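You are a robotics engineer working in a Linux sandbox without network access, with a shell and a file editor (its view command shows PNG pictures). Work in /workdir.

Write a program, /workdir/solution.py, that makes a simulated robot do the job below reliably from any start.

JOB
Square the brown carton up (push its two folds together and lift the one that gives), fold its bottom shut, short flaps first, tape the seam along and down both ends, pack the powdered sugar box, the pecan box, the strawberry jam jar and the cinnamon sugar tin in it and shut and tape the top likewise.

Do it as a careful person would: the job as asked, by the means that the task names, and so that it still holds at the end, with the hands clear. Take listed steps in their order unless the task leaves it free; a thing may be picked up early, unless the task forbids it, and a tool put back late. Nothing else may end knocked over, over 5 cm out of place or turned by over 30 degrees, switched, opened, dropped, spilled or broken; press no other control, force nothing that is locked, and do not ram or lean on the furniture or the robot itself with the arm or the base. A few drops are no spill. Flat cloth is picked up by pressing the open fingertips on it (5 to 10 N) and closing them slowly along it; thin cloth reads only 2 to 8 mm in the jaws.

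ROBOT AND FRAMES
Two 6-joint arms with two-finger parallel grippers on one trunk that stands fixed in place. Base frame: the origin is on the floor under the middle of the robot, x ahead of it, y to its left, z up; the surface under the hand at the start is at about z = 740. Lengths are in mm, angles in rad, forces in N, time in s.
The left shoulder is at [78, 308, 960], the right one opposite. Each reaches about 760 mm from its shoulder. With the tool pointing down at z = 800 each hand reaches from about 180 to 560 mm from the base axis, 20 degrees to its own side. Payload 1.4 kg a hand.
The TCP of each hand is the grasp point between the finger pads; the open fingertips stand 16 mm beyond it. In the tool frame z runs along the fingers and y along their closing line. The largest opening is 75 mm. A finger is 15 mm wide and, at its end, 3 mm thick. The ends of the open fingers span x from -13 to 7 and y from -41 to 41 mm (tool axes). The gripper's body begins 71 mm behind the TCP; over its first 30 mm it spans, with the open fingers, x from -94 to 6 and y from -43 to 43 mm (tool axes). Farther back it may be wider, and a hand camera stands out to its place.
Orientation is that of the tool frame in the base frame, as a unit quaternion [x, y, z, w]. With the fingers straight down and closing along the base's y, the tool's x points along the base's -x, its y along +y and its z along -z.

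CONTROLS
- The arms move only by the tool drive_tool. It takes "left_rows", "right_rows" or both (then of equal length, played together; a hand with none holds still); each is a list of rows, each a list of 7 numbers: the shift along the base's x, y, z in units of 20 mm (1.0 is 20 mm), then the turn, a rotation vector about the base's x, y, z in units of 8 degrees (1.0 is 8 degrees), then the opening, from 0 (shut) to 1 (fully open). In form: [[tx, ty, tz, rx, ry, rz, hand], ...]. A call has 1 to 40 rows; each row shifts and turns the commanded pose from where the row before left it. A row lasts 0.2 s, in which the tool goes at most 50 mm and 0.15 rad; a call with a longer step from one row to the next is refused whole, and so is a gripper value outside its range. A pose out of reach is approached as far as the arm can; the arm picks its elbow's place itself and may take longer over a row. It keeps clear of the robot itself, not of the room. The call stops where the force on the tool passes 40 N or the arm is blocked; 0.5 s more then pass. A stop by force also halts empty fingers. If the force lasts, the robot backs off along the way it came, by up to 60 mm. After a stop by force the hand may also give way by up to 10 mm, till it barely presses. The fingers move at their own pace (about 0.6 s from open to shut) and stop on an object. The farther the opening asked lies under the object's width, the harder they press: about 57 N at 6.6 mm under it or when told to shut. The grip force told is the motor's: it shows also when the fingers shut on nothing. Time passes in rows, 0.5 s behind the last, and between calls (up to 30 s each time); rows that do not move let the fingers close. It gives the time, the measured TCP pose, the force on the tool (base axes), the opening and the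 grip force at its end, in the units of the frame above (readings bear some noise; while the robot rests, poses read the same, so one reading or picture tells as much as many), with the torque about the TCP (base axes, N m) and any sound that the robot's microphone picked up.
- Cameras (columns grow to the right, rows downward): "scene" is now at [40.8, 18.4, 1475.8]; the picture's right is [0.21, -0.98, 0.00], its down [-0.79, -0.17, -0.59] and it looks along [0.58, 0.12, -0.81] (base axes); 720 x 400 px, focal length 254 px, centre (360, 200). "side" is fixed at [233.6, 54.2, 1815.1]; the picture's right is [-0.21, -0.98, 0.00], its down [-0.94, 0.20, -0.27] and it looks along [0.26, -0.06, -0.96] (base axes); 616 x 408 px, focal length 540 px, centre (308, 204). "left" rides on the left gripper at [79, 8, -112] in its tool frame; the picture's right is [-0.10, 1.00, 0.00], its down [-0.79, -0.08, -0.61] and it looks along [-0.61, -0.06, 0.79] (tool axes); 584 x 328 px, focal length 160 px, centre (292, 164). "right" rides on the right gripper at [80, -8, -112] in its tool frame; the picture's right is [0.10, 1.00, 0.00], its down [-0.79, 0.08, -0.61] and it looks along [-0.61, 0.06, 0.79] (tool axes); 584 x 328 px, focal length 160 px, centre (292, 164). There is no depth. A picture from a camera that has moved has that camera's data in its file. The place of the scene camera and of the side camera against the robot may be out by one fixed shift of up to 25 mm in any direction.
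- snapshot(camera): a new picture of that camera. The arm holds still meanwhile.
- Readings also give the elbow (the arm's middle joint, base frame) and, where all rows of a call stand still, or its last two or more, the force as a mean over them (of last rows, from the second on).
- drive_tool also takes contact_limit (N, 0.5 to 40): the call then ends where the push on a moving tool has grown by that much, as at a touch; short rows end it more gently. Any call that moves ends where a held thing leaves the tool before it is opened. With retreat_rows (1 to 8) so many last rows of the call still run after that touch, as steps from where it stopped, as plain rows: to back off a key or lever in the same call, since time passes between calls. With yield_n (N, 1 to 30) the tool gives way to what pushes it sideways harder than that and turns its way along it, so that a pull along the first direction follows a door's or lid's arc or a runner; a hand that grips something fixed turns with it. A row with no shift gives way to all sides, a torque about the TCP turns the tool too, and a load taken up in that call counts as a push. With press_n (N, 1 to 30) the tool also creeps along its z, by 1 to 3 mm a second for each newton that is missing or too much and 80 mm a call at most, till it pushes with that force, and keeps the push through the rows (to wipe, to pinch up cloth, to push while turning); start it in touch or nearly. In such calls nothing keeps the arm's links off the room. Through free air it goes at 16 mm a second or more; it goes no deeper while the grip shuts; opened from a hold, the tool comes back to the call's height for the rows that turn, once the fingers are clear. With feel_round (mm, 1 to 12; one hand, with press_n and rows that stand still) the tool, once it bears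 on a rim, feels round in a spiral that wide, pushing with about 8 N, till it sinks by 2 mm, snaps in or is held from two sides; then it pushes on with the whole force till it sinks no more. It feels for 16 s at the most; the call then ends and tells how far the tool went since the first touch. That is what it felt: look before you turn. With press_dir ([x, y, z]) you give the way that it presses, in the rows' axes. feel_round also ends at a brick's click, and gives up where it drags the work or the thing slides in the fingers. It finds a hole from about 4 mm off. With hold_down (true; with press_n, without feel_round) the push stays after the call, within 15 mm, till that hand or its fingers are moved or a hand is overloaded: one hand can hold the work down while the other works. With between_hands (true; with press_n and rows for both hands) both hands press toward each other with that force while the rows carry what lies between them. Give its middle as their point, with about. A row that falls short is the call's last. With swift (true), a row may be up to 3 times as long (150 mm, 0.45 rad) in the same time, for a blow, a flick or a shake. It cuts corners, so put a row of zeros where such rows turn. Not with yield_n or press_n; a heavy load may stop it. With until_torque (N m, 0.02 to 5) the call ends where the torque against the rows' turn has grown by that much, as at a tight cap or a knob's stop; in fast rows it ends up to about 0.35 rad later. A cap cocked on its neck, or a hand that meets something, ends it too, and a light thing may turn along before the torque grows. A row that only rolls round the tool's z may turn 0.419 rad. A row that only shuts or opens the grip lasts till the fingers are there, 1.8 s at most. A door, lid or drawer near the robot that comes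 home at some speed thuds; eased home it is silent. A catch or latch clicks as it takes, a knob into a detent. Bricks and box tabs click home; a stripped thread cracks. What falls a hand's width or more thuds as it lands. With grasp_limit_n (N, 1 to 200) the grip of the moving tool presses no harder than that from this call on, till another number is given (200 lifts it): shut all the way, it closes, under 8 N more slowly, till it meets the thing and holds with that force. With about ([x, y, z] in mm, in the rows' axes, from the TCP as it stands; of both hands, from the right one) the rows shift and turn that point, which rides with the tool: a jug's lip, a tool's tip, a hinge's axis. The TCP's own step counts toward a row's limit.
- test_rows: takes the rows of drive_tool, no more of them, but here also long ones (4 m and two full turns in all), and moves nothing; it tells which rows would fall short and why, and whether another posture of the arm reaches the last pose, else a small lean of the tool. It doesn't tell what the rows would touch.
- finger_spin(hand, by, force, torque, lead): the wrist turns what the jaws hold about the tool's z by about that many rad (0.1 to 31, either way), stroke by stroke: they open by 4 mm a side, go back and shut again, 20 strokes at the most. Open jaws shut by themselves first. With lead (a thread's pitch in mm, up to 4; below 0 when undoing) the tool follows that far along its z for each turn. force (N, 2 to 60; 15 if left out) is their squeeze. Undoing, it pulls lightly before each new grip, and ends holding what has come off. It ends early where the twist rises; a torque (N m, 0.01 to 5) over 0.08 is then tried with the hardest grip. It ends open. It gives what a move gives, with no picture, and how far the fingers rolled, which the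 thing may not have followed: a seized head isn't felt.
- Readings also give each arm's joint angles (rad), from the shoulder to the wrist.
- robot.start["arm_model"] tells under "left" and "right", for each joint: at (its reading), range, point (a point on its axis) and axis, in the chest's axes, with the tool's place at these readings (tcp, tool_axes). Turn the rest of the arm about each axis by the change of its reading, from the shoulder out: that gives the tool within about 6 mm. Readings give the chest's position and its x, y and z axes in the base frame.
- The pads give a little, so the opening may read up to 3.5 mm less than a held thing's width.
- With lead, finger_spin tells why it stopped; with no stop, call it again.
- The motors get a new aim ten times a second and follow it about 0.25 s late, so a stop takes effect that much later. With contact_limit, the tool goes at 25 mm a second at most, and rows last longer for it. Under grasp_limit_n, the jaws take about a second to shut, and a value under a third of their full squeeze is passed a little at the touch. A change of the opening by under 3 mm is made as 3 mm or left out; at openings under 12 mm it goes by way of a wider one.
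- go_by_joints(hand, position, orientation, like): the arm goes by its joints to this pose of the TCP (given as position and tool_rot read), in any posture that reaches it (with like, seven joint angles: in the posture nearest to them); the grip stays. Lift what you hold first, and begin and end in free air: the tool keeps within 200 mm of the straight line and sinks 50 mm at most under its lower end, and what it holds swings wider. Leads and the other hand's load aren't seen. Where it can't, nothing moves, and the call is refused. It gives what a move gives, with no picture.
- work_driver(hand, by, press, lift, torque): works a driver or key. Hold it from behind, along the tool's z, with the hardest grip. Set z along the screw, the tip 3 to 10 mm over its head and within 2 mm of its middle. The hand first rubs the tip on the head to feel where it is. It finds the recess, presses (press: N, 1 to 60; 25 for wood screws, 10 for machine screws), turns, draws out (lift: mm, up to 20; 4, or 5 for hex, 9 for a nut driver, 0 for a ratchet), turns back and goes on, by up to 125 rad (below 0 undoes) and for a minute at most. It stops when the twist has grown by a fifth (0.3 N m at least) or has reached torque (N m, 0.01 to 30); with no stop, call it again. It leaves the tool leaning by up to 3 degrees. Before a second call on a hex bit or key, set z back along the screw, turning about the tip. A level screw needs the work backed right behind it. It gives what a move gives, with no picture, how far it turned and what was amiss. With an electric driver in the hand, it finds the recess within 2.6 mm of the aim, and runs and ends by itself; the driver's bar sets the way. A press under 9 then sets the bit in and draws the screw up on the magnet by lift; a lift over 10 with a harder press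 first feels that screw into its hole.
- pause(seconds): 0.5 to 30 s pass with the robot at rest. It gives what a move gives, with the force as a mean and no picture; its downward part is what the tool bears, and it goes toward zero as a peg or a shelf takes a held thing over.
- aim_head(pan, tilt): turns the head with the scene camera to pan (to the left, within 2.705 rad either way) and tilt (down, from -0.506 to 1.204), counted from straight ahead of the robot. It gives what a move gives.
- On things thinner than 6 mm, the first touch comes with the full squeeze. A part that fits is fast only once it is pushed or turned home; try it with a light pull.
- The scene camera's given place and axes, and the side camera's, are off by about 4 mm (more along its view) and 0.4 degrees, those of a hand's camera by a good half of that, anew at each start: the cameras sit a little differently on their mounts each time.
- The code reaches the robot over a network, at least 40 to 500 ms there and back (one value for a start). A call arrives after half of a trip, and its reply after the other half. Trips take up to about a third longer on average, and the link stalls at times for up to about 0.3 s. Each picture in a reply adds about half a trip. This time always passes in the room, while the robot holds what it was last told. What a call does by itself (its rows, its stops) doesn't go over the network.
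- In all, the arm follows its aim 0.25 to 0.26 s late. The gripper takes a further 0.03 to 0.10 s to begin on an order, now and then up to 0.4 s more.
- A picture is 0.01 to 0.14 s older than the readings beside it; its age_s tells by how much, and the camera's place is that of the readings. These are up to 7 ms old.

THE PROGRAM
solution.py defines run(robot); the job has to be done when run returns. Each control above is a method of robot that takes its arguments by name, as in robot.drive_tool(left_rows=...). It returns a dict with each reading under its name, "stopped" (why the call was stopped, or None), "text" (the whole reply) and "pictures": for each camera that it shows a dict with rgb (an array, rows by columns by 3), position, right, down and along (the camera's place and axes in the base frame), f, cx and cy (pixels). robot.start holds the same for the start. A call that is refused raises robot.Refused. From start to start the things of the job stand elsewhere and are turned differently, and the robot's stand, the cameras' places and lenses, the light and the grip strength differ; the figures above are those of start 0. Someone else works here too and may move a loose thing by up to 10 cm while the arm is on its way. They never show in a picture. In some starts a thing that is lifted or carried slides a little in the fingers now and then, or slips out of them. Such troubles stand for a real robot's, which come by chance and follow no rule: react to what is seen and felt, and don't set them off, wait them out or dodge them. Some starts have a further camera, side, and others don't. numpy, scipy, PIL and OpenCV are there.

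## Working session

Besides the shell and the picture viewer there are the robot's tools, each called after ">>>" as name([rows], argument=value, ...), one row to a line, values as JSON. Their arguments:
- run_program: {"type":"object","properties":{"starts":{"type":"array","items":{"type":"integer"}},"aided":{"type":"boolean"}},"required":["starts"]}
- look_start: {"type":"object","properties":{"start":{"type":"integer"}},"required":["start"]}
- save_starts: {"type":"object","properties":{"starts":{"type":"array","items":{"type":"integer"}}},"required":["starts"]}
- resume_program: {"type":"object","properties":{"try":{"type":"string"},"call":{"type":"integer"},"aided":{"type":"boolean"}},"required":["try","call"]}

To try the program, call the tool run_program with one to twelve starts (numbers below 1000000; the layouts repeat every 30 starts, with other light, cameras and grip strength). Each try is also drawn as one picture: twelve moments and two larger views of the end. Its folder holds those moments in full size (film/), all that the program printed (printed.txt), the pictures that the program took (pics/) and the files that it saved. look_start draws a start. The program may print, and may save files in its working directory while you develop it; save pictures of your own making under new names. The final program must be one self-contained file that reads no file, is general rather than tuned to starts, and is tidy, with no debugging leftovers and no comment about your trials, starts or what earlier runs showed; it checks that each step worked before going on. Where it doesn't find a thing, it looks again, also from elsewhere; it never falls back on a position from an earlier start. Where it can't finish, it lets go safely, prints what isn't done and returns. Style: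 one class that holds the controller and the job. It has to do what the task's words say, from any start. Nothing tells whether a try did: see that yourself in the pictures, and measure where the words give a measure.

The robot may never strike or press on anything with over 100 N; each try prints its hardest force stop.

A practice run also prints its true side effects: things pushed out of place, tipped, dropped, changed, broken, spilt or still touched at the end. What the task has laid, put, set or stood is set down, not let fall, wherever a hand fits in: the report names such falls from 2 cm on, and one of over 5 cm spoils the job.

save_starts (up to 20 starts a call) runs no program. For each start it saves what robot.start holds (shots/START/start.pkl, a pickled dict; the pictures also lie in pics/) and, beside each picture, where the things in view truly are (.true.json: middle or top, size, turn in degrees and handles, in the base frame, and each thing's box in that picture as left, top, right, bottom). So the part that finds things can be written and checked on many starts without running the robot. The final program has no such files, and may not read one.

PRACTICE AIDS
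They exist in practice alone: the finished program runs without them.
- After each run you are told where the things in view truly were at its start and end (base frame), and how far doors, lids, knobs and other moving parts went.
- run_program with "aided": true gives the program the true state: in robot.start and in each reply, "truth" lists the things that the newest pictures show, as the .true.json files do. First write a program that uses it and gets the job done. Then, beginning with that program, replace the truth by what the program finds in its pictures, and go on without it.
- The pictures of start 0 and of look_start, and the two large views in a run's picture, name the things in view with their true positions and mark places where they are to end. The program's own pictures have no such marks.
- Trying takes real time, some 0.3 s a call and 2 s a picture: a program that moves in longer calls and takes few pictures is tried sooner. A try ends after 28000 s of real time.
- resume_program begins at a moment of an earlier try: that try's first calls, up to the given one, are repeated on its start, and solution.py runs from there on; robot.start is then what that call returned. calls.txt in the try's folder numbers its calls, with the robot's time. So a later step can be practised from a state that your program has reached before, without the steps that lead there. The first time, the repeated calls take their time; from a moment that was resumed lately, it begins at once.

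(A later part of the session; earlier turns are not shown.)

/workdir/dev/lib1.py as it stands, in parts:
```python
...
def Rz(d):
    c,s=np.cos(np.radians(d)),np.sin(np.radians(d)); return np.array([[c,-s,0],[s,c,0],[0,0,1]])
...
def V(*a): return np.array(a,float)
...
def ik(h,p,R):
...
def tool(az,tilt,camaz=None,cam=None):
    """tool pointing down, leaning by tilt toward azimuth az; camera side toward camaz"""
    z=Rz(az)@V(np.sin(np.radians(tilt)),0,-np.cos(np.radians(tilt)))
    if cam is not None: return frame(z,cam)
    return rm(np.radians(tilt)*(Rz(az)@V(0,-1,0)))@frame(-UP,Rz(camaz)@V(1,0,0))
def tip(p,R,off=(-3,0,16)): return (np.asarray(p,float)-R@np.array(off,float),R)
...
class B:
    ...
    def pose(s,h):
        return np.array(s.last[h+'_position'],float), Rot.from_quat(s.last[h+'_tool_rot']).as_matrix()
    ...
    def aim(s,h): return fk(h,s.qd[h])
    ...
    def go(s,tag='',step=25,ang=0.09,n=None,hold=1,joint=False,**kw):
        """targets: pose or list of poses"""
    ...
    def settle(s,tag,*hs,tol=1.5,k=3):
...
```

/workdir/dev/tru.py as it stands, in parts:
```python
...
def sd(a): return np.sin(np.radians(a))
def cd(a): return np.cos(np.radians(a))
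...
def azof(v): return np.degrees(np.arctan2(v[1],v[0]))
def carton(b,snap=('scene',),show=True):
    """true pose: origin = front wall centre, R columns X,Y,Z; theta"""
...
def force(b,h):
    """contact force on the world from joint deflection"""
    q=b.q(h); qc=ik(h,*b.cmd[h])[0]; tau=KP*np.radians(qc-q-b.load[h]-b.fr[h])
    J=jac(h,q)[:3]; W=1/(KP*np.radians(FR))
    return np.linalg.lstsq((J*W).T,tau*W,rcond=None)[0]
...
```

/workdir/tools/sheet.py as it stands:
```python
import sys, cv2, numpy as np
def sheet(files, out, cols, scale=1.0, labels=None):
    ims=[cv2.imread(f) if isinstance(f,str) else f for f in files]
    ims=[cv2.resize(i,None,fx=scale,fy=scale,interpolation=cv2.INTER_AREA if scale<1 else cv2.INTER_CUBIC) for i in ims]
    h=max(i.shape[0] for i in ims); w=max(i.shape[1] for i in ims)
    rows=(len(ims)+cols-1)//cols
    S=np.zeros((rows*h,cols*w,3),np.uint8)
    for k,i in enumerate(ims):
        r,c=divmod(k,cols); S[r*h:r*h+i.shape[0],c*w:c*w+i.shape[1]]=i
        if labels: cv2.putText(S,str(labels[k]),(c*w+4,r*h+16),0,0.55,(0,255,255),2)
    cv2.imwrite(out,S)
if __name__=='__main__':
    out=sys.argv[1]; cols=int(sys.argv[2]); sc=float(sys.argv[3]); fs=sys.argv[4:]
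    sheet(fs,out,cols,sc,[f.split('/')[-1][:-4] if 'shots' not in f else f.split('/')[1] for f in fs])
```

```bash
cd /workdir && cat dev/lib1.py && cat dev/tru.py && cat dev/e14.py && cat tools/*.sh tools/res.py tools/last.py && ls runs | tail -5
```

```text
import numpy as np, time, json, os, pickle, sys
from scipy.spatial.transform import Rotation as Rot
np.set_printoptions(precision=1, suppress=True, linewidth=170)
def unit(v):
    v=np.asarray(v,float); return v/np.linalg.norm(v)
def frame(z,x):
    z=unit(z); x=np.asarray(x,float); x=unit(x-z*(x@z)); return np.c_[x,np.cross(z,x),z]
def Rz(d):
    c,s=np.cos(np.radians(d)),np.sin(np.radians(d)); return np.array([[c,-s,0],[s,c,0],[0,0,1]])
def Ry(d):
    c,s=np.cos(np.radians(d)),np.sin(np.radians(d)); return np.array([[c,0,s],[0,1,0],[-s,0,c]])
def Rx(d):
    c,s=np.cos(np.radians(d)),np.sin(np.radians(d)); return np.array([[1,0,0],[0,c,-s],[0,s,c]])
def rv(R): return Rot.from_matrix(R).as_rotvec()
def rm(w): return Rot.from_rotvec(w).as_matrix()
def V(*a): return np.array(a,float)
UP=V(0,0,1)
DOWN=frame([0,0,-1],[-1,0,0])
LO=np.array([-148,-88,2,-88,-88,-118.]); HI=np.array([148,118,168,88,88,118.])
T0=np.array([[0,0,1],[0,1,0],[-1,0,0.]])
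FR=np.array([0.36,0.98,1.05,1.3,1.05,0.8])
HS=('left','right')
KP=np.array([80,80,80,10,10,10.])
def base(h): return np.array([60,300 if h=='left' else -300,960.])
def ik(h,p,R):
    W=np.asarray(p,float)-166.3*R[:,2]-44*R[:,0]-base(h)
    q1=np.degrees(np.arctan2(W[1],W[0])); M=Rz(-q1)@R@T0.T
    z=M[:,0]; q5=np.degrees(np.arcsin(np.clip(z[1],-1,1))); ph=np.degrees(np.arctan2(-z[2],z[0]))
    if ph<-120: ph+=360
    N=Rz(-q5)@Ry(-ph)@M; q6=np.degrees(np.arctan2(N[2,1],N[1,1]))
    r=np.hypot(W[0],W[1])-20-74*np.cos(np.radians(ph)); hh=W[2]+74*np.sin(np.radians(ph))
    d=np.hypot(r,hh); a,b=264,252.3
    c=(d*d-a*a-b*b)/(2*a*b)
    e=np.arccos(np.clip(c,-1,1)); q2=np.degrees(np.arctan2(r,hh)-np.arctan2(b*np.sin(e),a+b*np.cos(e)))
    q3=np.degrees(e)+13.76; q4=ph-(q2+q3-90)
    q=np.array([q1,q2,q3,q4,q5,q6])
    return q,min((q-LO).min(),(HI-q).min(),np.degrees(e)-10-max(0,d-a-b))
def fk(h,q,full=False):
    R=Rz(q[0]); P=[base(h)+R@[20,0,0]]
    R=R@Ry(q[1]); P.append(P[-1]+R@[0,0,264]); R=R@Ry(q[2]-90); P.append(P[-1]+R@[245,0,60])
    R=R@Ry(q[3]); P.append(P[-1]+R@[74,0,0]); R=R@Rz(q[4])@Rx(q[5])@T0
    p=P[-1]+R@[44,0,166.3]
    return (p,R,P) if full else (p,R)
def jac(h,q):
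    p,R=fk(h,q); J=np.zeros((6,6))
    for j in range(6):
        d=np.zeros(6); d[j]=0.01; p2,R2=fk(h,q+d)
        J[:3,j]=(p2-p)/1000/np.radians(0.01); J[3:,j]=rv(R2@R.T)/np.radians(0.01)
    return J
def tool(az,tilt,camaz=None,cam=None):
    """tool pointing down, leaning by tilt toward azimuth az; camera side toward camaz"""
    z=Rz(az)@V(np.sin(np.radians(tilt)),0,-np.cos(np.radians(tilt)))
    if cam is not None: return frame(z,cam)
    return rm(np.radians(tilt)*(Rz(az)@V(0,-1,0)))@frame(-UP,Rz(camaz)@V(1,0,0))
def tip(p,R,off=(-3,0,16)): return (np.asarray(p,float)-R@np.array(off,float),R)
CAMP={'left':np.array([79,8,-112.]),'right':np.array([80,-8,-112.])}
class B:
    def __init__(s,robot):
        s.r=robot; s.last=robot.start; s.quiet=False
        if os.path.exists('/workdir/dev/resume.pkl') and robot.start['t']>0:
            st=pickle.load(open('/workdir/dev/resume.pkl','rb')); s.__dict__.update(st); s.n0=st['n']
        else:
            s.qd={h:s.q(h) for h in HS}; s.cmd={h:s.pose(h) for h in HS}
            s.fr={h:np.zeros(6) for h in HS}; s.load={h:np.zeros(6) for h in HS}
            s.grip={h:min(1,s.last[h+'_grip_width']/75) for h in HS}; s.n=0; s.mem={}
        s.F=s.mem.setdefault('F',{h:np.zeros(3) for h in HS})
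        s.states={}
    def call(s,name,**kw):
        r=getattr(s.r,name)(**kw); s.n+=1
        if 'left_position' in r: s.last=r
        else: s.last={**s.last,**{k:v for k,v in r.items() if k in('truth','pictures')}}
        return r
    def save(s):
        s.states[s.n]=pickle.loads(pickle.dumps({k:getattr(s,k) for k in ('qd','cmd','fr','load','grip','n','mem')}))
        pickle.dump(s.states,open('states.pkl','wb'))
    def pose(s,h):
        return np.array(s.last[h+'_position'],float), Rot.from_quat(s.last[h+'_tool_rot']).as_matrix()
    def q(s,h):
        j=np.degrees(s.last[h+'_joint angles']); g=-1 if h=='left' else 1
        return V(g*j[0],j[1],j[3],j[4],-g*(j[5]-90),g*j[6])
    def aim(s,h): return fk(h,s.qd[h])
    def show(s,tag,hs=HS):
        s.save()
        if s.quiet and not s.last['stopped']: return
        for h in hs:
            p,R=s.pose(h); a=s.aim(h)
            print(f"#{s.n} {tag} {h[0]} t{s.last['t']:.0f} p",p,'e',p-a[0],'dq',s.q(h)-s.qd[h],'F',np.array(s.last[h+'_ft_force']),'w',s.last[h+'_grip_width'],s.last['stopped'] or '')
        for l in s.last['text'].split('\n'):
            if not l.startswith(('t:','left_','right_','chest','head','left joints','right joints','stop')): print('   >>',l[:250])
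    def play(s,tag,paths,G={},hold=0,F={},**kw):
        rows={}
        for h,path in paths.items():
            p0,R0=s.cmd[h]; rr=[]; g=float(G.get(h,s.grip[h]))
            F0=s.F[h]; F1=np.array(F.get(h,F0),float); s.F[h]=F1
            for i,q in enumerate(path):
                Fi=F0+(F1-F0)*(i+1)/len(path); ff=0
                W=s.mem.get('W'+h)
                if Fi.any() or W:
                    Rq=fk(h,q)[1]; w=np.r_[Fi,np.cross(Rq@s.mem.get('at'+h,V(0,0,0)),Fi)/1000]
                    if W: w=w+np.r_[UP*W[0],np.cross(Rq@W[1],UP*W[0])/1000]
                    ff=np.degrees(jac(h,q).T@w/KP)
                s.fr[h]=np.clip(s.fr[h]+6*(q-s.qd[h]),-FR,FR); s.qd[h]=q
                p,R=fk(h,np.clip(q+s.fr[h]+s.load[h]+ff,LO+[0,0,16,.5,.5,.5],HI-.5))
                d=p-p0; w=rv(R@R0.T); k=min(1,49/(np.linalg.norm(d)+1e-9),0.148/(np.linalg.norm(w)+1e-9)); d*=k; w*=k
                rr.append([*map(float,d/20),*map(float,np.degrees(w)/8),g]); p0,R0=p0+d,rm(w)@R0
            rows[h+'_rows']=rr+[[0,0,0,0,0,0,g]]*hold; s.cmd[h]=(p0,R0); s.grip[h]=g
        N=len(next(iter(rows.values())))
        for k in range(0,N,40):
            s.call('drive_tool',**{a:b[k:k+40] for a,b in rows.items()},**kw)
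            if s.last['stopped'] or 'out of reach' in s.last['text']:
                for h in paths: s.cmd[h]=s.pose(h); s.qd[h]=s.q(h); s.fr[h]=np.zeros(6); s.F[h]=np.zeros(3)
                break
        s.show(tag,list(paths)); return s.last
    def go(s,tag='',step=25,ang=0.09,n=None,hold=1,joint=False,**kw):
        """targets: pose or list of poses"""
        T={h:kw.pop(h) for h in HS if h in kw}
        G={h:kw.pop('g'+h[0]) for h in HS if 'g'+h[0] in kw}
        F={h:kw.pop('f'+h[0]) for h in HS if 'f'+h[0] in kw}
        for h in [*G,*F]:
            if h not in T: T[h]=s.aim(h)
        T={h:(t if isinstance(t,list) else [t]) for h,t in T.items()}
        K=max(len(t) for t in T.values())
        cur={h:s.aim(h) for h in T}; out={h:[] for h in T}
        for k in range(K):
            nx={}
            for h,t in T.items():
                p,R=t[min(k,len(t)-1)]; nx[h]=(np.array(p,float),cur[h][1] if R is None else R)
            def path(h,n):
                (p0,R0),(p,R)=cur[h],nx[h]; us=np.arange(1,n+1)/n
                if joint:
                    a,b=ik(h,p0,R0)[0],ik(h,p,R)[0]; return [fk(h,a+(b-a)*u) for u in us]
                w=rv(R@R0.T); return [(p0+(p-p0)*u,rm(w*u)@R0) for u in us]
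            m=n or 1
            if n is None:
                for h in T:
                    P=[cur[h]]+path(h,6)
                    for a,b in zip(P,P[1:]): m=max(m,int(np.ceil(6*max(np.linalg.norm(a[0]-b[0])/step,np.linalg.norm(rv(b[1]@a[1].T))/ang)-1e-6)))
            for h in T:
                q,mg=ik(h,*nx[h])
                if mg<0: print('   !! unreachable',tag,h,nx[h][0],q,mg)
                out[h]+=[ik(h,*x)[0] for x in path(h,m)]
            cur=nx
        return s.play(tag,out,G,hold,F,**kw)
    def settle(s,tag,*hs,tol=1.5,k=3):
        for i in range(k):
            todo=[h for h in hs if np.linalg.norm(s.pose(h)[0]-s.aim(h)[0])>tol or np.abs(s.q(h)-s.qd[h]).max()>0.7]
            if not todo: break
            for h in todo:
                e=np.clip(s.qd[h],LO+1,HI-1)-s.q(h); same=(e*s.fr[h]>=0)
                s.load[h]=s.load[h]+e
                s.fr[h]=np.where(same|(np.abs(e)<0.15),s.fr[h],np.clip(s.fr[h]+6*e,-FR,FR))
            qq=s.quiet; s.quiet=True
            s.play(tag,{h:[s.qd[h]] for h in todo},hold=2); s.quiet=qq
        s.show(tag+'*',hs)
    def snap(s,*cs):
        for c in cs: r=s.call('snapshot',camera=c)
        s.save(); return r
    def truth(s): return {t['name'].replace('brown carton ','').replace('brown ',''):t for t in s.last['truth']}
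    def state(s,tag=''):
        T=s.truth(); c=T.get('carton'); i=T.get('inside')
        print('   ~',tag,'C',c and (c['centre'],c['yaw'],c['tilt']),'I',i and i['top'],' '.join(f"{''.join(w[:1] for w in n.split()) if 'wall' in n else n[0]+n.split()[1][0].upper()}={t['now']:g}" for n,t in sorted(T.items(),key=lambda x:x[0].split()[1:]+[x[0]]) if 'now' in t))
    def tipz(s,h):
        p,R=s.pose(h); return (p+R@V(-3,0,16))[2]-740
def look(h,pos,at,up):
    a=unit(V(*at)-V(*pos)); Rc=frame(a,up); s=1 if h=='right' else -1
    Rt=Rc@frame(V(-0.61,0.06*s,0.79),V(0.79,-0.08*s,0.61)).T
    return V(*pos)-Rt@CAMP[h],Rt
def lookat(h,pos,at,zmin=800,leads=(15,25)):
    best=None; pos=V(*pos); d=unit(V(*at)-pos); u0=unit(np.cross(d,V(0.01,0.02,1)))
    for a in range(0,360,15):
        for lead in leads:
            up=rm(d*np.radians(a))@u0
            p,R=look(h,pos,pos+d*np.cos(np.radians(lead))-up*np.sin(np.radians(lead)),up); m=ik(h,p,R)[1]
            m=min(m,(min((p+R@V(*x))[2] for x in [(0,0,16),(-94,60,-71),(-94,-60,-71),(95,0,-112)])-zmin)/2)
            if best is None or m>best[0]: best=(m,p,R)
    if best[0]<0: print('  !! lookat',best[0])
    return best[1:]
from scipy.optimize import least_squares
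def sd(a): return np.sin(np.radians(a))
def cd(a): return np.cos(np.radians(a))
def AZ(a): return V(cd(a),sd(a),0)
def azof(v): return np.degrees(np.arctan2(v[1],v[0]))
def carton(b,snap=('scene',),show=True):
    """true pose: origin = front wall centre, R columns X,Y,Z; theta"""
    if snap: b.snap(*snap)
    T=b.truth(); th=b.mem.get('th',2.)
    for k,f in (('left wall',lambda v:v),('right wall',lambda v:v),('back wall',lambda v:180-v)):
        if k in T: th=f(T[k]['now']); break
    u=V(cd(th),0,sd(th)); n=V(-sd(th),0,cd(th))
    W={'front':V(0,0,0),'left':V(-100,0,1.9)+70*u+1.9*n,'right':V(100,0,1.9)+70*u-1.9*n,'back':V(0,0,3.8)+140*u}
    M=[];Q=[]
    if 'carton' in T and T['carton']['size'][2]<10: M.append(V(0,0,0)); Q.append(T['carton']['centre'])
    for w,c in W.items():
        if w+' wall' in T: M.append(c); Q.append(T[w+' wall']['centre'])
        for e,s in(('bottom',-1),('top',1)):
            t=T.get(f'{w} {e} flap')
            if t: M.append(c+V(0,s*(55.6 if w in('front','back') else 51.8),0)); Q.append(t['pivot'])
    M=np.array(M);Q=np.array(Q,float)
    R=Rot.align_vectors(Q-Q.mean(0),M-M.mean(0))[0].as_matrix(); O=Q.mean(0)-R@M.mean(0)
    b.mem['th']=th; c=O+R@(V(0,0,1.9)+70*u)
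    fl=' '.join(f"{n[0]}{n.split()[1][0].upper()}={t['now']:.0f}" for n,t in sorted(T.items(),key=lambda x:x[0].split()[1:]+[x[0]]) if 'flap' in n and abs(t['now'])>1.5)
    if show: print(f"   ~#{b.n} th {th:.0f} c",c,f"Xaz {azof(R[:,0]):.0f} up",(R[2]*100).round(),fl,f'res{np.abs(M@R.T+O-Q).max():.0f}',[k for k in T if 'tape' in k and 'gun' not in k] or '')
    return O,R,th,c
def margin(h,poses): return min(ik(h,*x)[1] for x in poses)
HAND=np.array([(x,y*s,z) for s in(1,-1) for x,y,z in [(-3,41,16),(6,43,-71),(-94,43,-71),(-94,43,-101),(95,15,-110),(95,15,-135),(-10,35,-166),(-78,35,-166),(-44,45,-200)]],float)
def turn_path(c0,R0,c1,R1,n=6):
    w=rv(R1@R0.T); out=[]
    for u in np.linspace(0,1,n+1):
        R=rm(w*u)@R0; c=c0+(c1-c0)*u
        c[2]=740+np.abs(R[2])@V(104,127,74)+8; out.append((c,R))
    return [(c0,R0)]+out+[(c1,R1)]
def squeeze_grip(h,path,show=True):
    c0,R0=path[0]; X=R0[:,0]*np.sign(-R0[1,0]); s=1 if h=='left' else -1; fw=np.cross(UP,X); best=[]
    for al in (20,25,30,37,44):
        for be in range(-10,100,10):
            r=fw*cd(be)-UP*sd(be); z=s*X*cd(al)+r*sd(al)
            for cs in ((1,-1) if al<=30 else (-1,)):
                p,R=tip(c0-s*X*104,frame(z,cs*r),(-12,0,16) if cs==1 else (6,0,16))
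                loc=(R0.T@(p-c0),R0.T@R); P=[(c+Rc@loc[0],Rc@loc[1]) for c,Rc in path]
                zm=min((p+HAND[2:9].tolist()@R.T)[:,2].min() for p,R in P); zm=min(zm,min((p+HAND[11:]@R.T)[:,2].min() for p,R in P))
                best.append((min(margin(h,P),(zm-750)/2),al,be,cs,margin(h,P),zm,loc))
    best.sort(key=lambda x:-x[0])
    if show: print('   grip',h,[np.round(x[1:6]).tolist() for x in best[:5]])
    return best[0][-1]
SHUT=np.array([(x,y*s,z) for s in(1,-1) for x,y,z in [(6,25,-40),(-50,25,-40),(6,65,-75),(-94,65,-75),(-94,43,-101),(95,15,-110),(95,15,-135),(-10,35,-166),(-78,35,-166),(-44,45,-200)]],float)
def pivot_poses(h,path,show=True):
    s=1 if h=='left' else -1; best=[]
    for az in range(30,111,10):
        for tilt in (40,50,60):
            for roll in range(0,360,30):
                R=tool(az,tilt,camaz=az+roll); P=[];cl=99;zm=1e9
                for c,Rc in path:
                    X=Rc[:,0]*np.sign(-Rc[1,0]); w=c-s*X*104; p,_=tip(w,R); P.append((p,R))
                    Q=p+SHUT@R.T; cl=min(cl,((Q-w)@(-s*X)).min()); zm=min(zm,Q[:,2].min())
                best.append((min(margin(h,P),(zm-790)/2,cl-8),az,tilt,roll,margin(h,P),zm,cl,P))
    best.sort(key=lambda x:-x[0])
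    if show: print('   pivot',h,[np.round(x[1:7]).tolist() for x in best[:5]])
    return best[0][-1]
def force(b,h):
    """contact force on the world from joint deflection"""
    q=b.q(h); qc=ik(h,*b.cmd[h])[0]; tau=KP*np.radians(qc-q-b.load[h]-b.fr[h])
    J=jac(h,q)[:3]; W=1/(KP*np.radians(FR))
    return np.linalg.lstsq((J*W).T,tau*W,rcond=None)[0]
def flip(b,c0,R0,c1,R1,F=10):
    path=turn_path(c0,R0,c1,R1); loc=squeeze_grip('left',path,False); PR=pivot_poses('right',path,False)
    PL=[(c+R@loc[0],R@loc[1]) for c,R in path]; XS=[R[:,0]*np.sign(-R[1,0]) for c,R in path]; X=XS[0]
    off=lambda x,d: (x[0]+d,x[1])
    def rep(): print('      e',[b.pose(h)[0]-b.aim(h)[0] for h in HS],'F',[force(b,h) for h in HS]); carton(b)
    b.go('over',left=off(PL[0],-X*40+UP*60),right=off(PR[0],X*40+UP*60),gl=1,gr=0,joint=True)
    b.go('dn',left=off(PL[0],-X*20),right=off(PR[0],X*20)); b.settle('s','left','right')
    b.go('in',left=PL[0],right=PR[0],step=5); rep()
    b.go('sq',fl=X*F/2,fr=-X*F/2,n=4); rep()
    b.go('sq',fl=X*F,fr=-X*F,n=4); rep()
    for i in range(1,len(path)):
        b.go('t',left=PL[i],right=PR[i],fl=XS[i]*F,fr=-XS[i]*F,step=10,ang=0.06,hold=0)
        rep()
    X=XS[-1]
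    b.go('rel',left=off(PL[-1],-X*25),right=off(PR[-1],X*25),fl=(0,0,0),fr=(0,0,0),step=5); carton(b)
    b.go('away',left=off(PL[-1],-X*50+UP*40),right=off(PR[-1],X*30+UP*20+V(-40,0,0)))
def stand(b,c0,R0,c1,R1,gam=30):
    """lying box (centre c0, columns right, away, up); pinch upper near flap; near end goes up"""
    Rt=frame(V(cd(gam),sd(gam),0),V(-sd(gam),cd(gam),0)); pt=V(-35,-113,72)
    def hand(c,R,back=0,dip=0):
        Q=rm(np.radians(dip)*np.cross(Rt[:,2],-UP))@Rt; return c+R@(pt-Q[:,2]*back),R@Q
    path=turn_path(c0,R0,c1,R1); print('   margins',[round(ik('left',*hand(c,R))[1]) for c,R in path])
    p,R=hand(c0,R0,70,12)
    b.go('over',left=(p+UP*30,R),gl=0.8,joint=True); b.go('pre',left=hand(c0,R0,50,10)); b.settle('s','left')
    b.go('in',left=hand(c0,R0,0,5),step=8); b.snap('left'); b.go('grip',gl=0,n=4); print('   w',b.last['left_grip_width']); carton(b)
    for i,(c,R) in enumerate(path[1:]):
        b.go('t',left=hand(c+UP*(12 if i<7 else 0),R),step=12,ang=0.07,hold=0)
        if i in(0,3,6,7): carton(b)
    b.go('open',gl=0.6,n=4); carton(b)
    b.go('out',left=(hand(c1,R1)[0]+UP*60-R1[:,0]*50,None)); carton(b)
def cloud(w=0):
    P=[]
    for s in (1,-1):
        for z in np.linspace(16,-71,8):
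            for u in np.linspace(0,1,5):
                P.append((7+u*(-20-0.93*(16-z)),s*(w/2+3+0.2*(16-z)),z))
        for x in np.linspace(6,-94,6):
            for z in (-75,-90): P.append((x,s*62,z))
            for z in (-105,-135,-166,-200): P.append((-44+(x+44)*0.7,s*35,z))
        for x in np.linspace(6,95,6): P+=[(x,s*(16 if x>60 else 6),-104),(x,s*(16 if x>60 else 6),-130)]
    return np.array(P,float)
def boxdist(Q,lo,hi):
    d=np.maximum(np.array(lo)-Q,Q-np.array(hi)); return np.linalg.norm(np.maximum(d,0),axis=1)+np.minimum(d.max(1),0)
def run(robot):
    b=B(robot); b.quiet=True
    O,C,th,c=carton(b); az=azof(C[:,0]); C=Rz(az); c=V(*c[:2],0); zh=918; X=C[:,0]
    P=lambda *x: c+C@V(*x)
    def rep(): print('      e',b.pose('right')[0]-b.aim('right')[0],'F',force(b,'right')); carton(b)
    RL=tool(az,60,camaz=az+180); pin=P(-55,-72,979)
    b.go('up',left=(b.aim('left')[0]+UP*50,None),gl=0.7)
    def face(a,lean,r=48,out=0):
        return tip(P(102-r*sd(a)+(2+out)*cd(a),0,zh+r*cd(a)+(2+out)*sd(a)),tool(az,lean,camaz=az+180),(7,0,16))
    seq=[(0,15),(20,15),(45,15),(70,15),(90,15),(115,15),(135,15)]
    print([round(ik('right',*face(*s))[1]) for s in seq], ik('right',*face(0,25,100,30)))
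    b.go('pre',left=(pin+UP*100,RL),right=face(0,30,130,30),gr=1,joint=True)
    b.go('pre',left=(pin+UP*40,RL),right=face(0,20,48,30)); b.settle('s','left','right'); rep()
    b.go('dn',left=(pin,RL),step=8); b.go('g',gl=0,n=4); rep()
    for s in seq[:5]: b.go('a',right=face(*s),step=6); rep()
    b.go('a',right=[face(60,15),face(30,15),face(0,20,48,25)],step=8); rep()
    b.go('a',right=[face(*s) for s in seq],step=8); rep()
    b.go('a',fr=-UP*4,n=3); rep()
    b.go('a',right=[face(110,15),face(80,15),face(50,15)],fr=(0,0,0),step=8); rep()
#!/bin/bash
cd /workdir; cat dev/lib1.py "$@" > solution.py
import sys,pickle
# prepare dev/resume.pkl: run dir, call number in the controller's own count
S=pickle.load(open(f'/workdir/runs/{sys.argv[1]}/states.pkl','rb')); n=int(sys.argv[2])
pickle.dump(S[n],open('/workdir/dev/resume.pkl','wb')); print('ok',n)
import sys,glob,os
sys.path.insert(0,'/workdir/tools')
from sheet import sheet
import cv2
# last.py run cols scale [filter or slice]
run=glob.glob(f'/workdir/runs/{sys.argv[1]}*')[0]; cols=int(sys.argv[2]); sc=float(sys.argv[3])
fs=sorted(glob.glob(run+'/pics/*.png'),key=lambda f:int(os.path.basename(f).split('_')[0]))
fs=[f for f in fs if not os.path.basename(f).startswith('000')]
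crop=None
for a in sys.argv[4:]:
    if a.count(',')==3: crop=list(map(int,a.split(',')))
    elif ':' in a: fs=eval('fs['+a+']')
    else: fs=[f for f in fs if any(k in os.path.basename(f) for k in a.split('+'))]
ims=[cv2.imread(f) for f in fs]
if crop: ims=[i[crop[1]:crop[3],crop[0]:crop[2]] for i in ims]
sheet(ims,'/workdir/view/a.png',cols,sc,[os.path.basename(f)[:-4] for f in fs]); print(len(fs))
037_start0
038_start0
039_start0
040_start0
041_start0
```

```bash
cd /workdir && cat runs/041*/printed.txt; ls runs/041*/ runs/041*/pics | head -60; python3 tools/last.py 041 4 1.6 scene 220,50,450,280
```

```text
   ~#103 th 82 c [ 440.5 -223.8  866.3] Xaz -62 up [   0. -100.    0.]  res1 
[7, 9, 12, 16, 20, 24, 27] (array([ -2. ,  39. ,  38.4,  89.4, -21.5,  57.5]), np.float64(-1.4098800398095932))
   !! unreachable pre right [ 502.6 -340.3 1065.4] [ -0.1  42.   26.3  96.5 -26.2  58.4] -8.545388790543086
      e [-0.6 -0.1  0.3] F [-0.   0.1 -0.1]
   ~#110 th 82 c [ 440.5 -223.8  866.3] Xaz -62 up [   0. -100.   -0.]  res1 
      e [-1.8 -0.3 -0. ] F [ 0.   0.  -0.1]
   ~#113 th 83 c [ 446.  -223.6  867.5] Xaz -64 up [  -0. -100.    1.] fB=-2 res1 
      e [ 0.6 -2.2  0.6] F [-0.4  0.4 -0.2]
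   ~#115 th 89 c [ 443.5 -217.   867.4] Xaz -64 up [   0. -100.    1.] fB=-2 res0 
      e [ 2.5 -4.7  2.8] F [-0.5  0.9 -1. ]
   ~#117 th 93 c [ 441.1 -211.8  867.1] Xaz -64 up [  -0. -100.    1.] fB=-2 rB=6 res1 
      e [  6.3 -11.2  12.1] F [-0.4  2.2 -4. ]
   ~#119 th 94 c [ 440.9 -211.3  867. ] Xaz -64 up [  -0. -100.    1.] fB=-2 rB=14 res1 
      e [  8.6 -14.9  21.7] F [ 0.   2.8 -7.7]
   ~#121 th 97 c [ 439.3 -208.   866.6] Xaz -65 up [   0. -100.    0.] fB=-2 rB=20 res1 
      e [ 12.6 -21.4  22.1] F [-0.3  3.8 -7.6]
   ~#123 th 97 c [ 439.  -207.5  866.3] Xaz -64 up [  -0. -100.    0.] fB=-2 rB=23 res1 
      e [ 1.3  1.6 10.9] F [ 0.2 -0.5 -3.4]
   ~#125 th 89 c [ 444.  -216.   866.3] Xaz -64 up [  -0. -100.   -0.] fB=-2 rB=9 res0 
      e [ 13.7 -20.4  29.2] F [  0.7   3.5 -10.4]
   ~#127 th 94 c [ 441.4 -210.5  866.3] Xaz -64 up [   0. -100.    0.] fB=-2 rB=22 res1 
      e [ 14.8 -22.5  23.1] F [ -0.    4.  -11.4]
   ~#129 th 94 c [ 441.3 -210.5  866.3] Xaz -65 up [   0. -100.    0.] fB=-2 rB=22 res0 
      e [ 6.9 -9.2 11.3] F [-0.8  1.7 -4. ]
   ~#131 th 101 c [ 436.7 -203.3  866.6] Xaz -64 up [   0. -100.    0.] fB=-2 rB=17 res1 
runs/041_start0/:
calls.txt
film
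film.png
pics
printed.txt
solution.py
states.pkl

runs/041_start0/pics:
135_scene.json
135_scene.png
136_scene.json
136_scene.png
143_scene.json
143_scene.png
146_scene.json
146_scene.png
148_scene.json
148_scene.png
150_scene.json
150_scene.png
152_scene.json
152_scene.png
154_scene.json
154_scene.png
156_scene.json
156_scene.png
158_scene.json
158_scene.png
160_scene.json
160_scene.png
162_scene.json
162_scene.png
164_scene.json
164_scene.png
13
```

View /workdir/view/a.png

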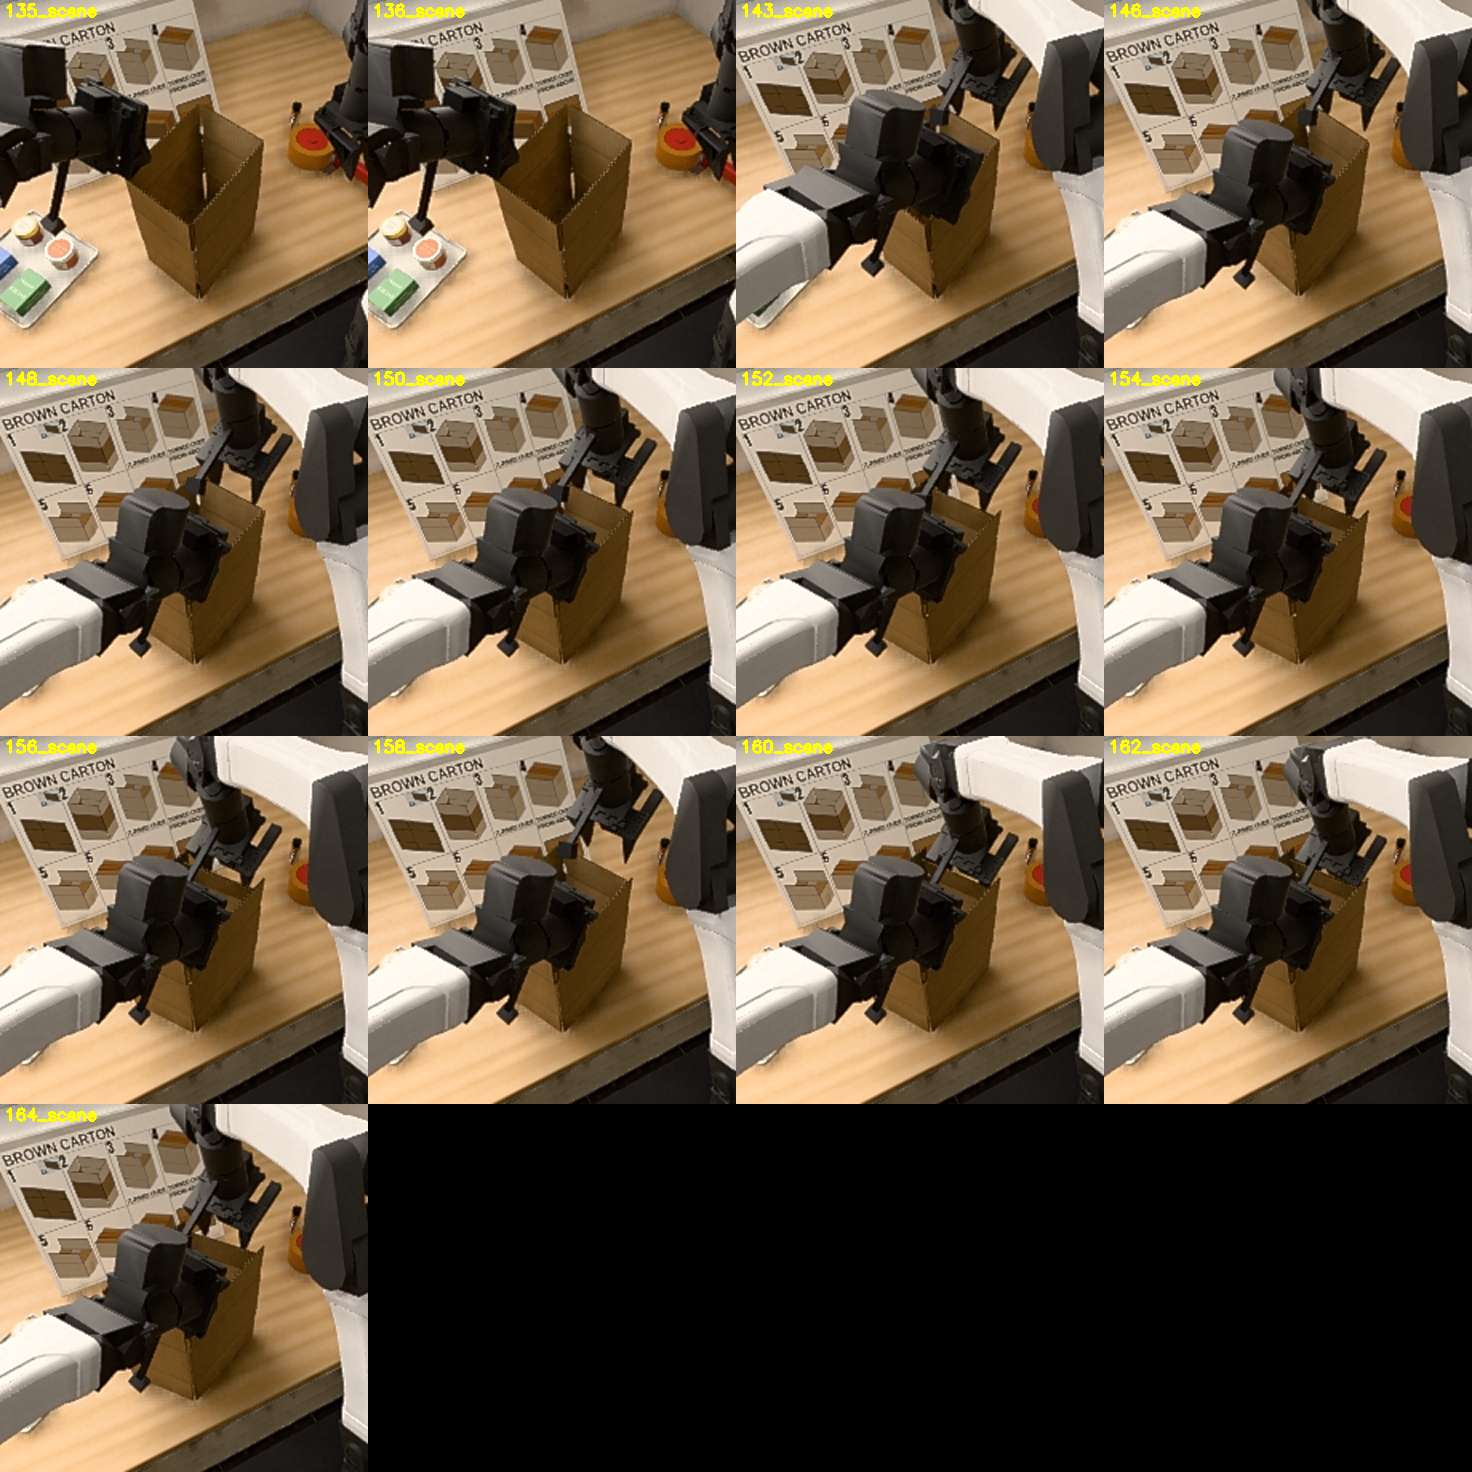

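```bash
cd /workdir && cat > dev/e15.py <<'EOF'
def run(robot):
    b=B(robot); b.quiet=True
    O,C,th,c=carton(b); az=azof(C[:,0]); C=Rz(az); c=V(*c[:2],0); zh=918; X=C[:,0]
    P=lambda *x: c+C@V(*x)
    def rep(): print('      e',b.pose('right')[0]-b.aim('right')[0],'F',force(b,'right')); carton(b)
    RR=tool(0,12,camaz=az-90); y=-40
    def face(a,r=52,out=0):
        return tip(P(98-r*sd(a)+(4+out)*cd(a),y,zh+r*cd(a)+(4+out)*sd(a)),RR)
    print([round(ik('right',*face(s))[1]) for s in range(0,170,20)])
    p,R=b.aim('right'); b.go('back',right=(p+X*25,R),gr=0)
    b.go('pre',right=face(0,52,40)); b.settle('s','right'); rep()
    for a in (10,30,50,70,90): b.go('a',right=face(a),step=6); rep()
    b.go('a',right=[face(60),face(30),face(10,60,10)],step=8); rep()
    b.go('a',right=[face(a) for a in (30,60,90,110)],step=8); rep()
    b.go('a',right=face(130,45),step=8); rep()
    b.go('a',right=face(150,45),step=8); rep()
    b.go('a',right=[face(120,45),face(90),face(50)],step=8); rep()
EOF
tools/mk.sh dev/tru.py dev/e15.py; python3 tools/res.py 041_start0 113; grep -n "" runs/041*/calls.txt | sed -n '110,116p;140,146p'
```

```text
ok 113
110:110 220.4 s snapshot
111:111 222.5 s drive_tool
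112:112 224.1 s drive_tool
113:113 224.3 s snapshot
114:114 226.1 s drive_tool
115:115 226.2 s snapshot
116:116 227.7 s drive_tool
```

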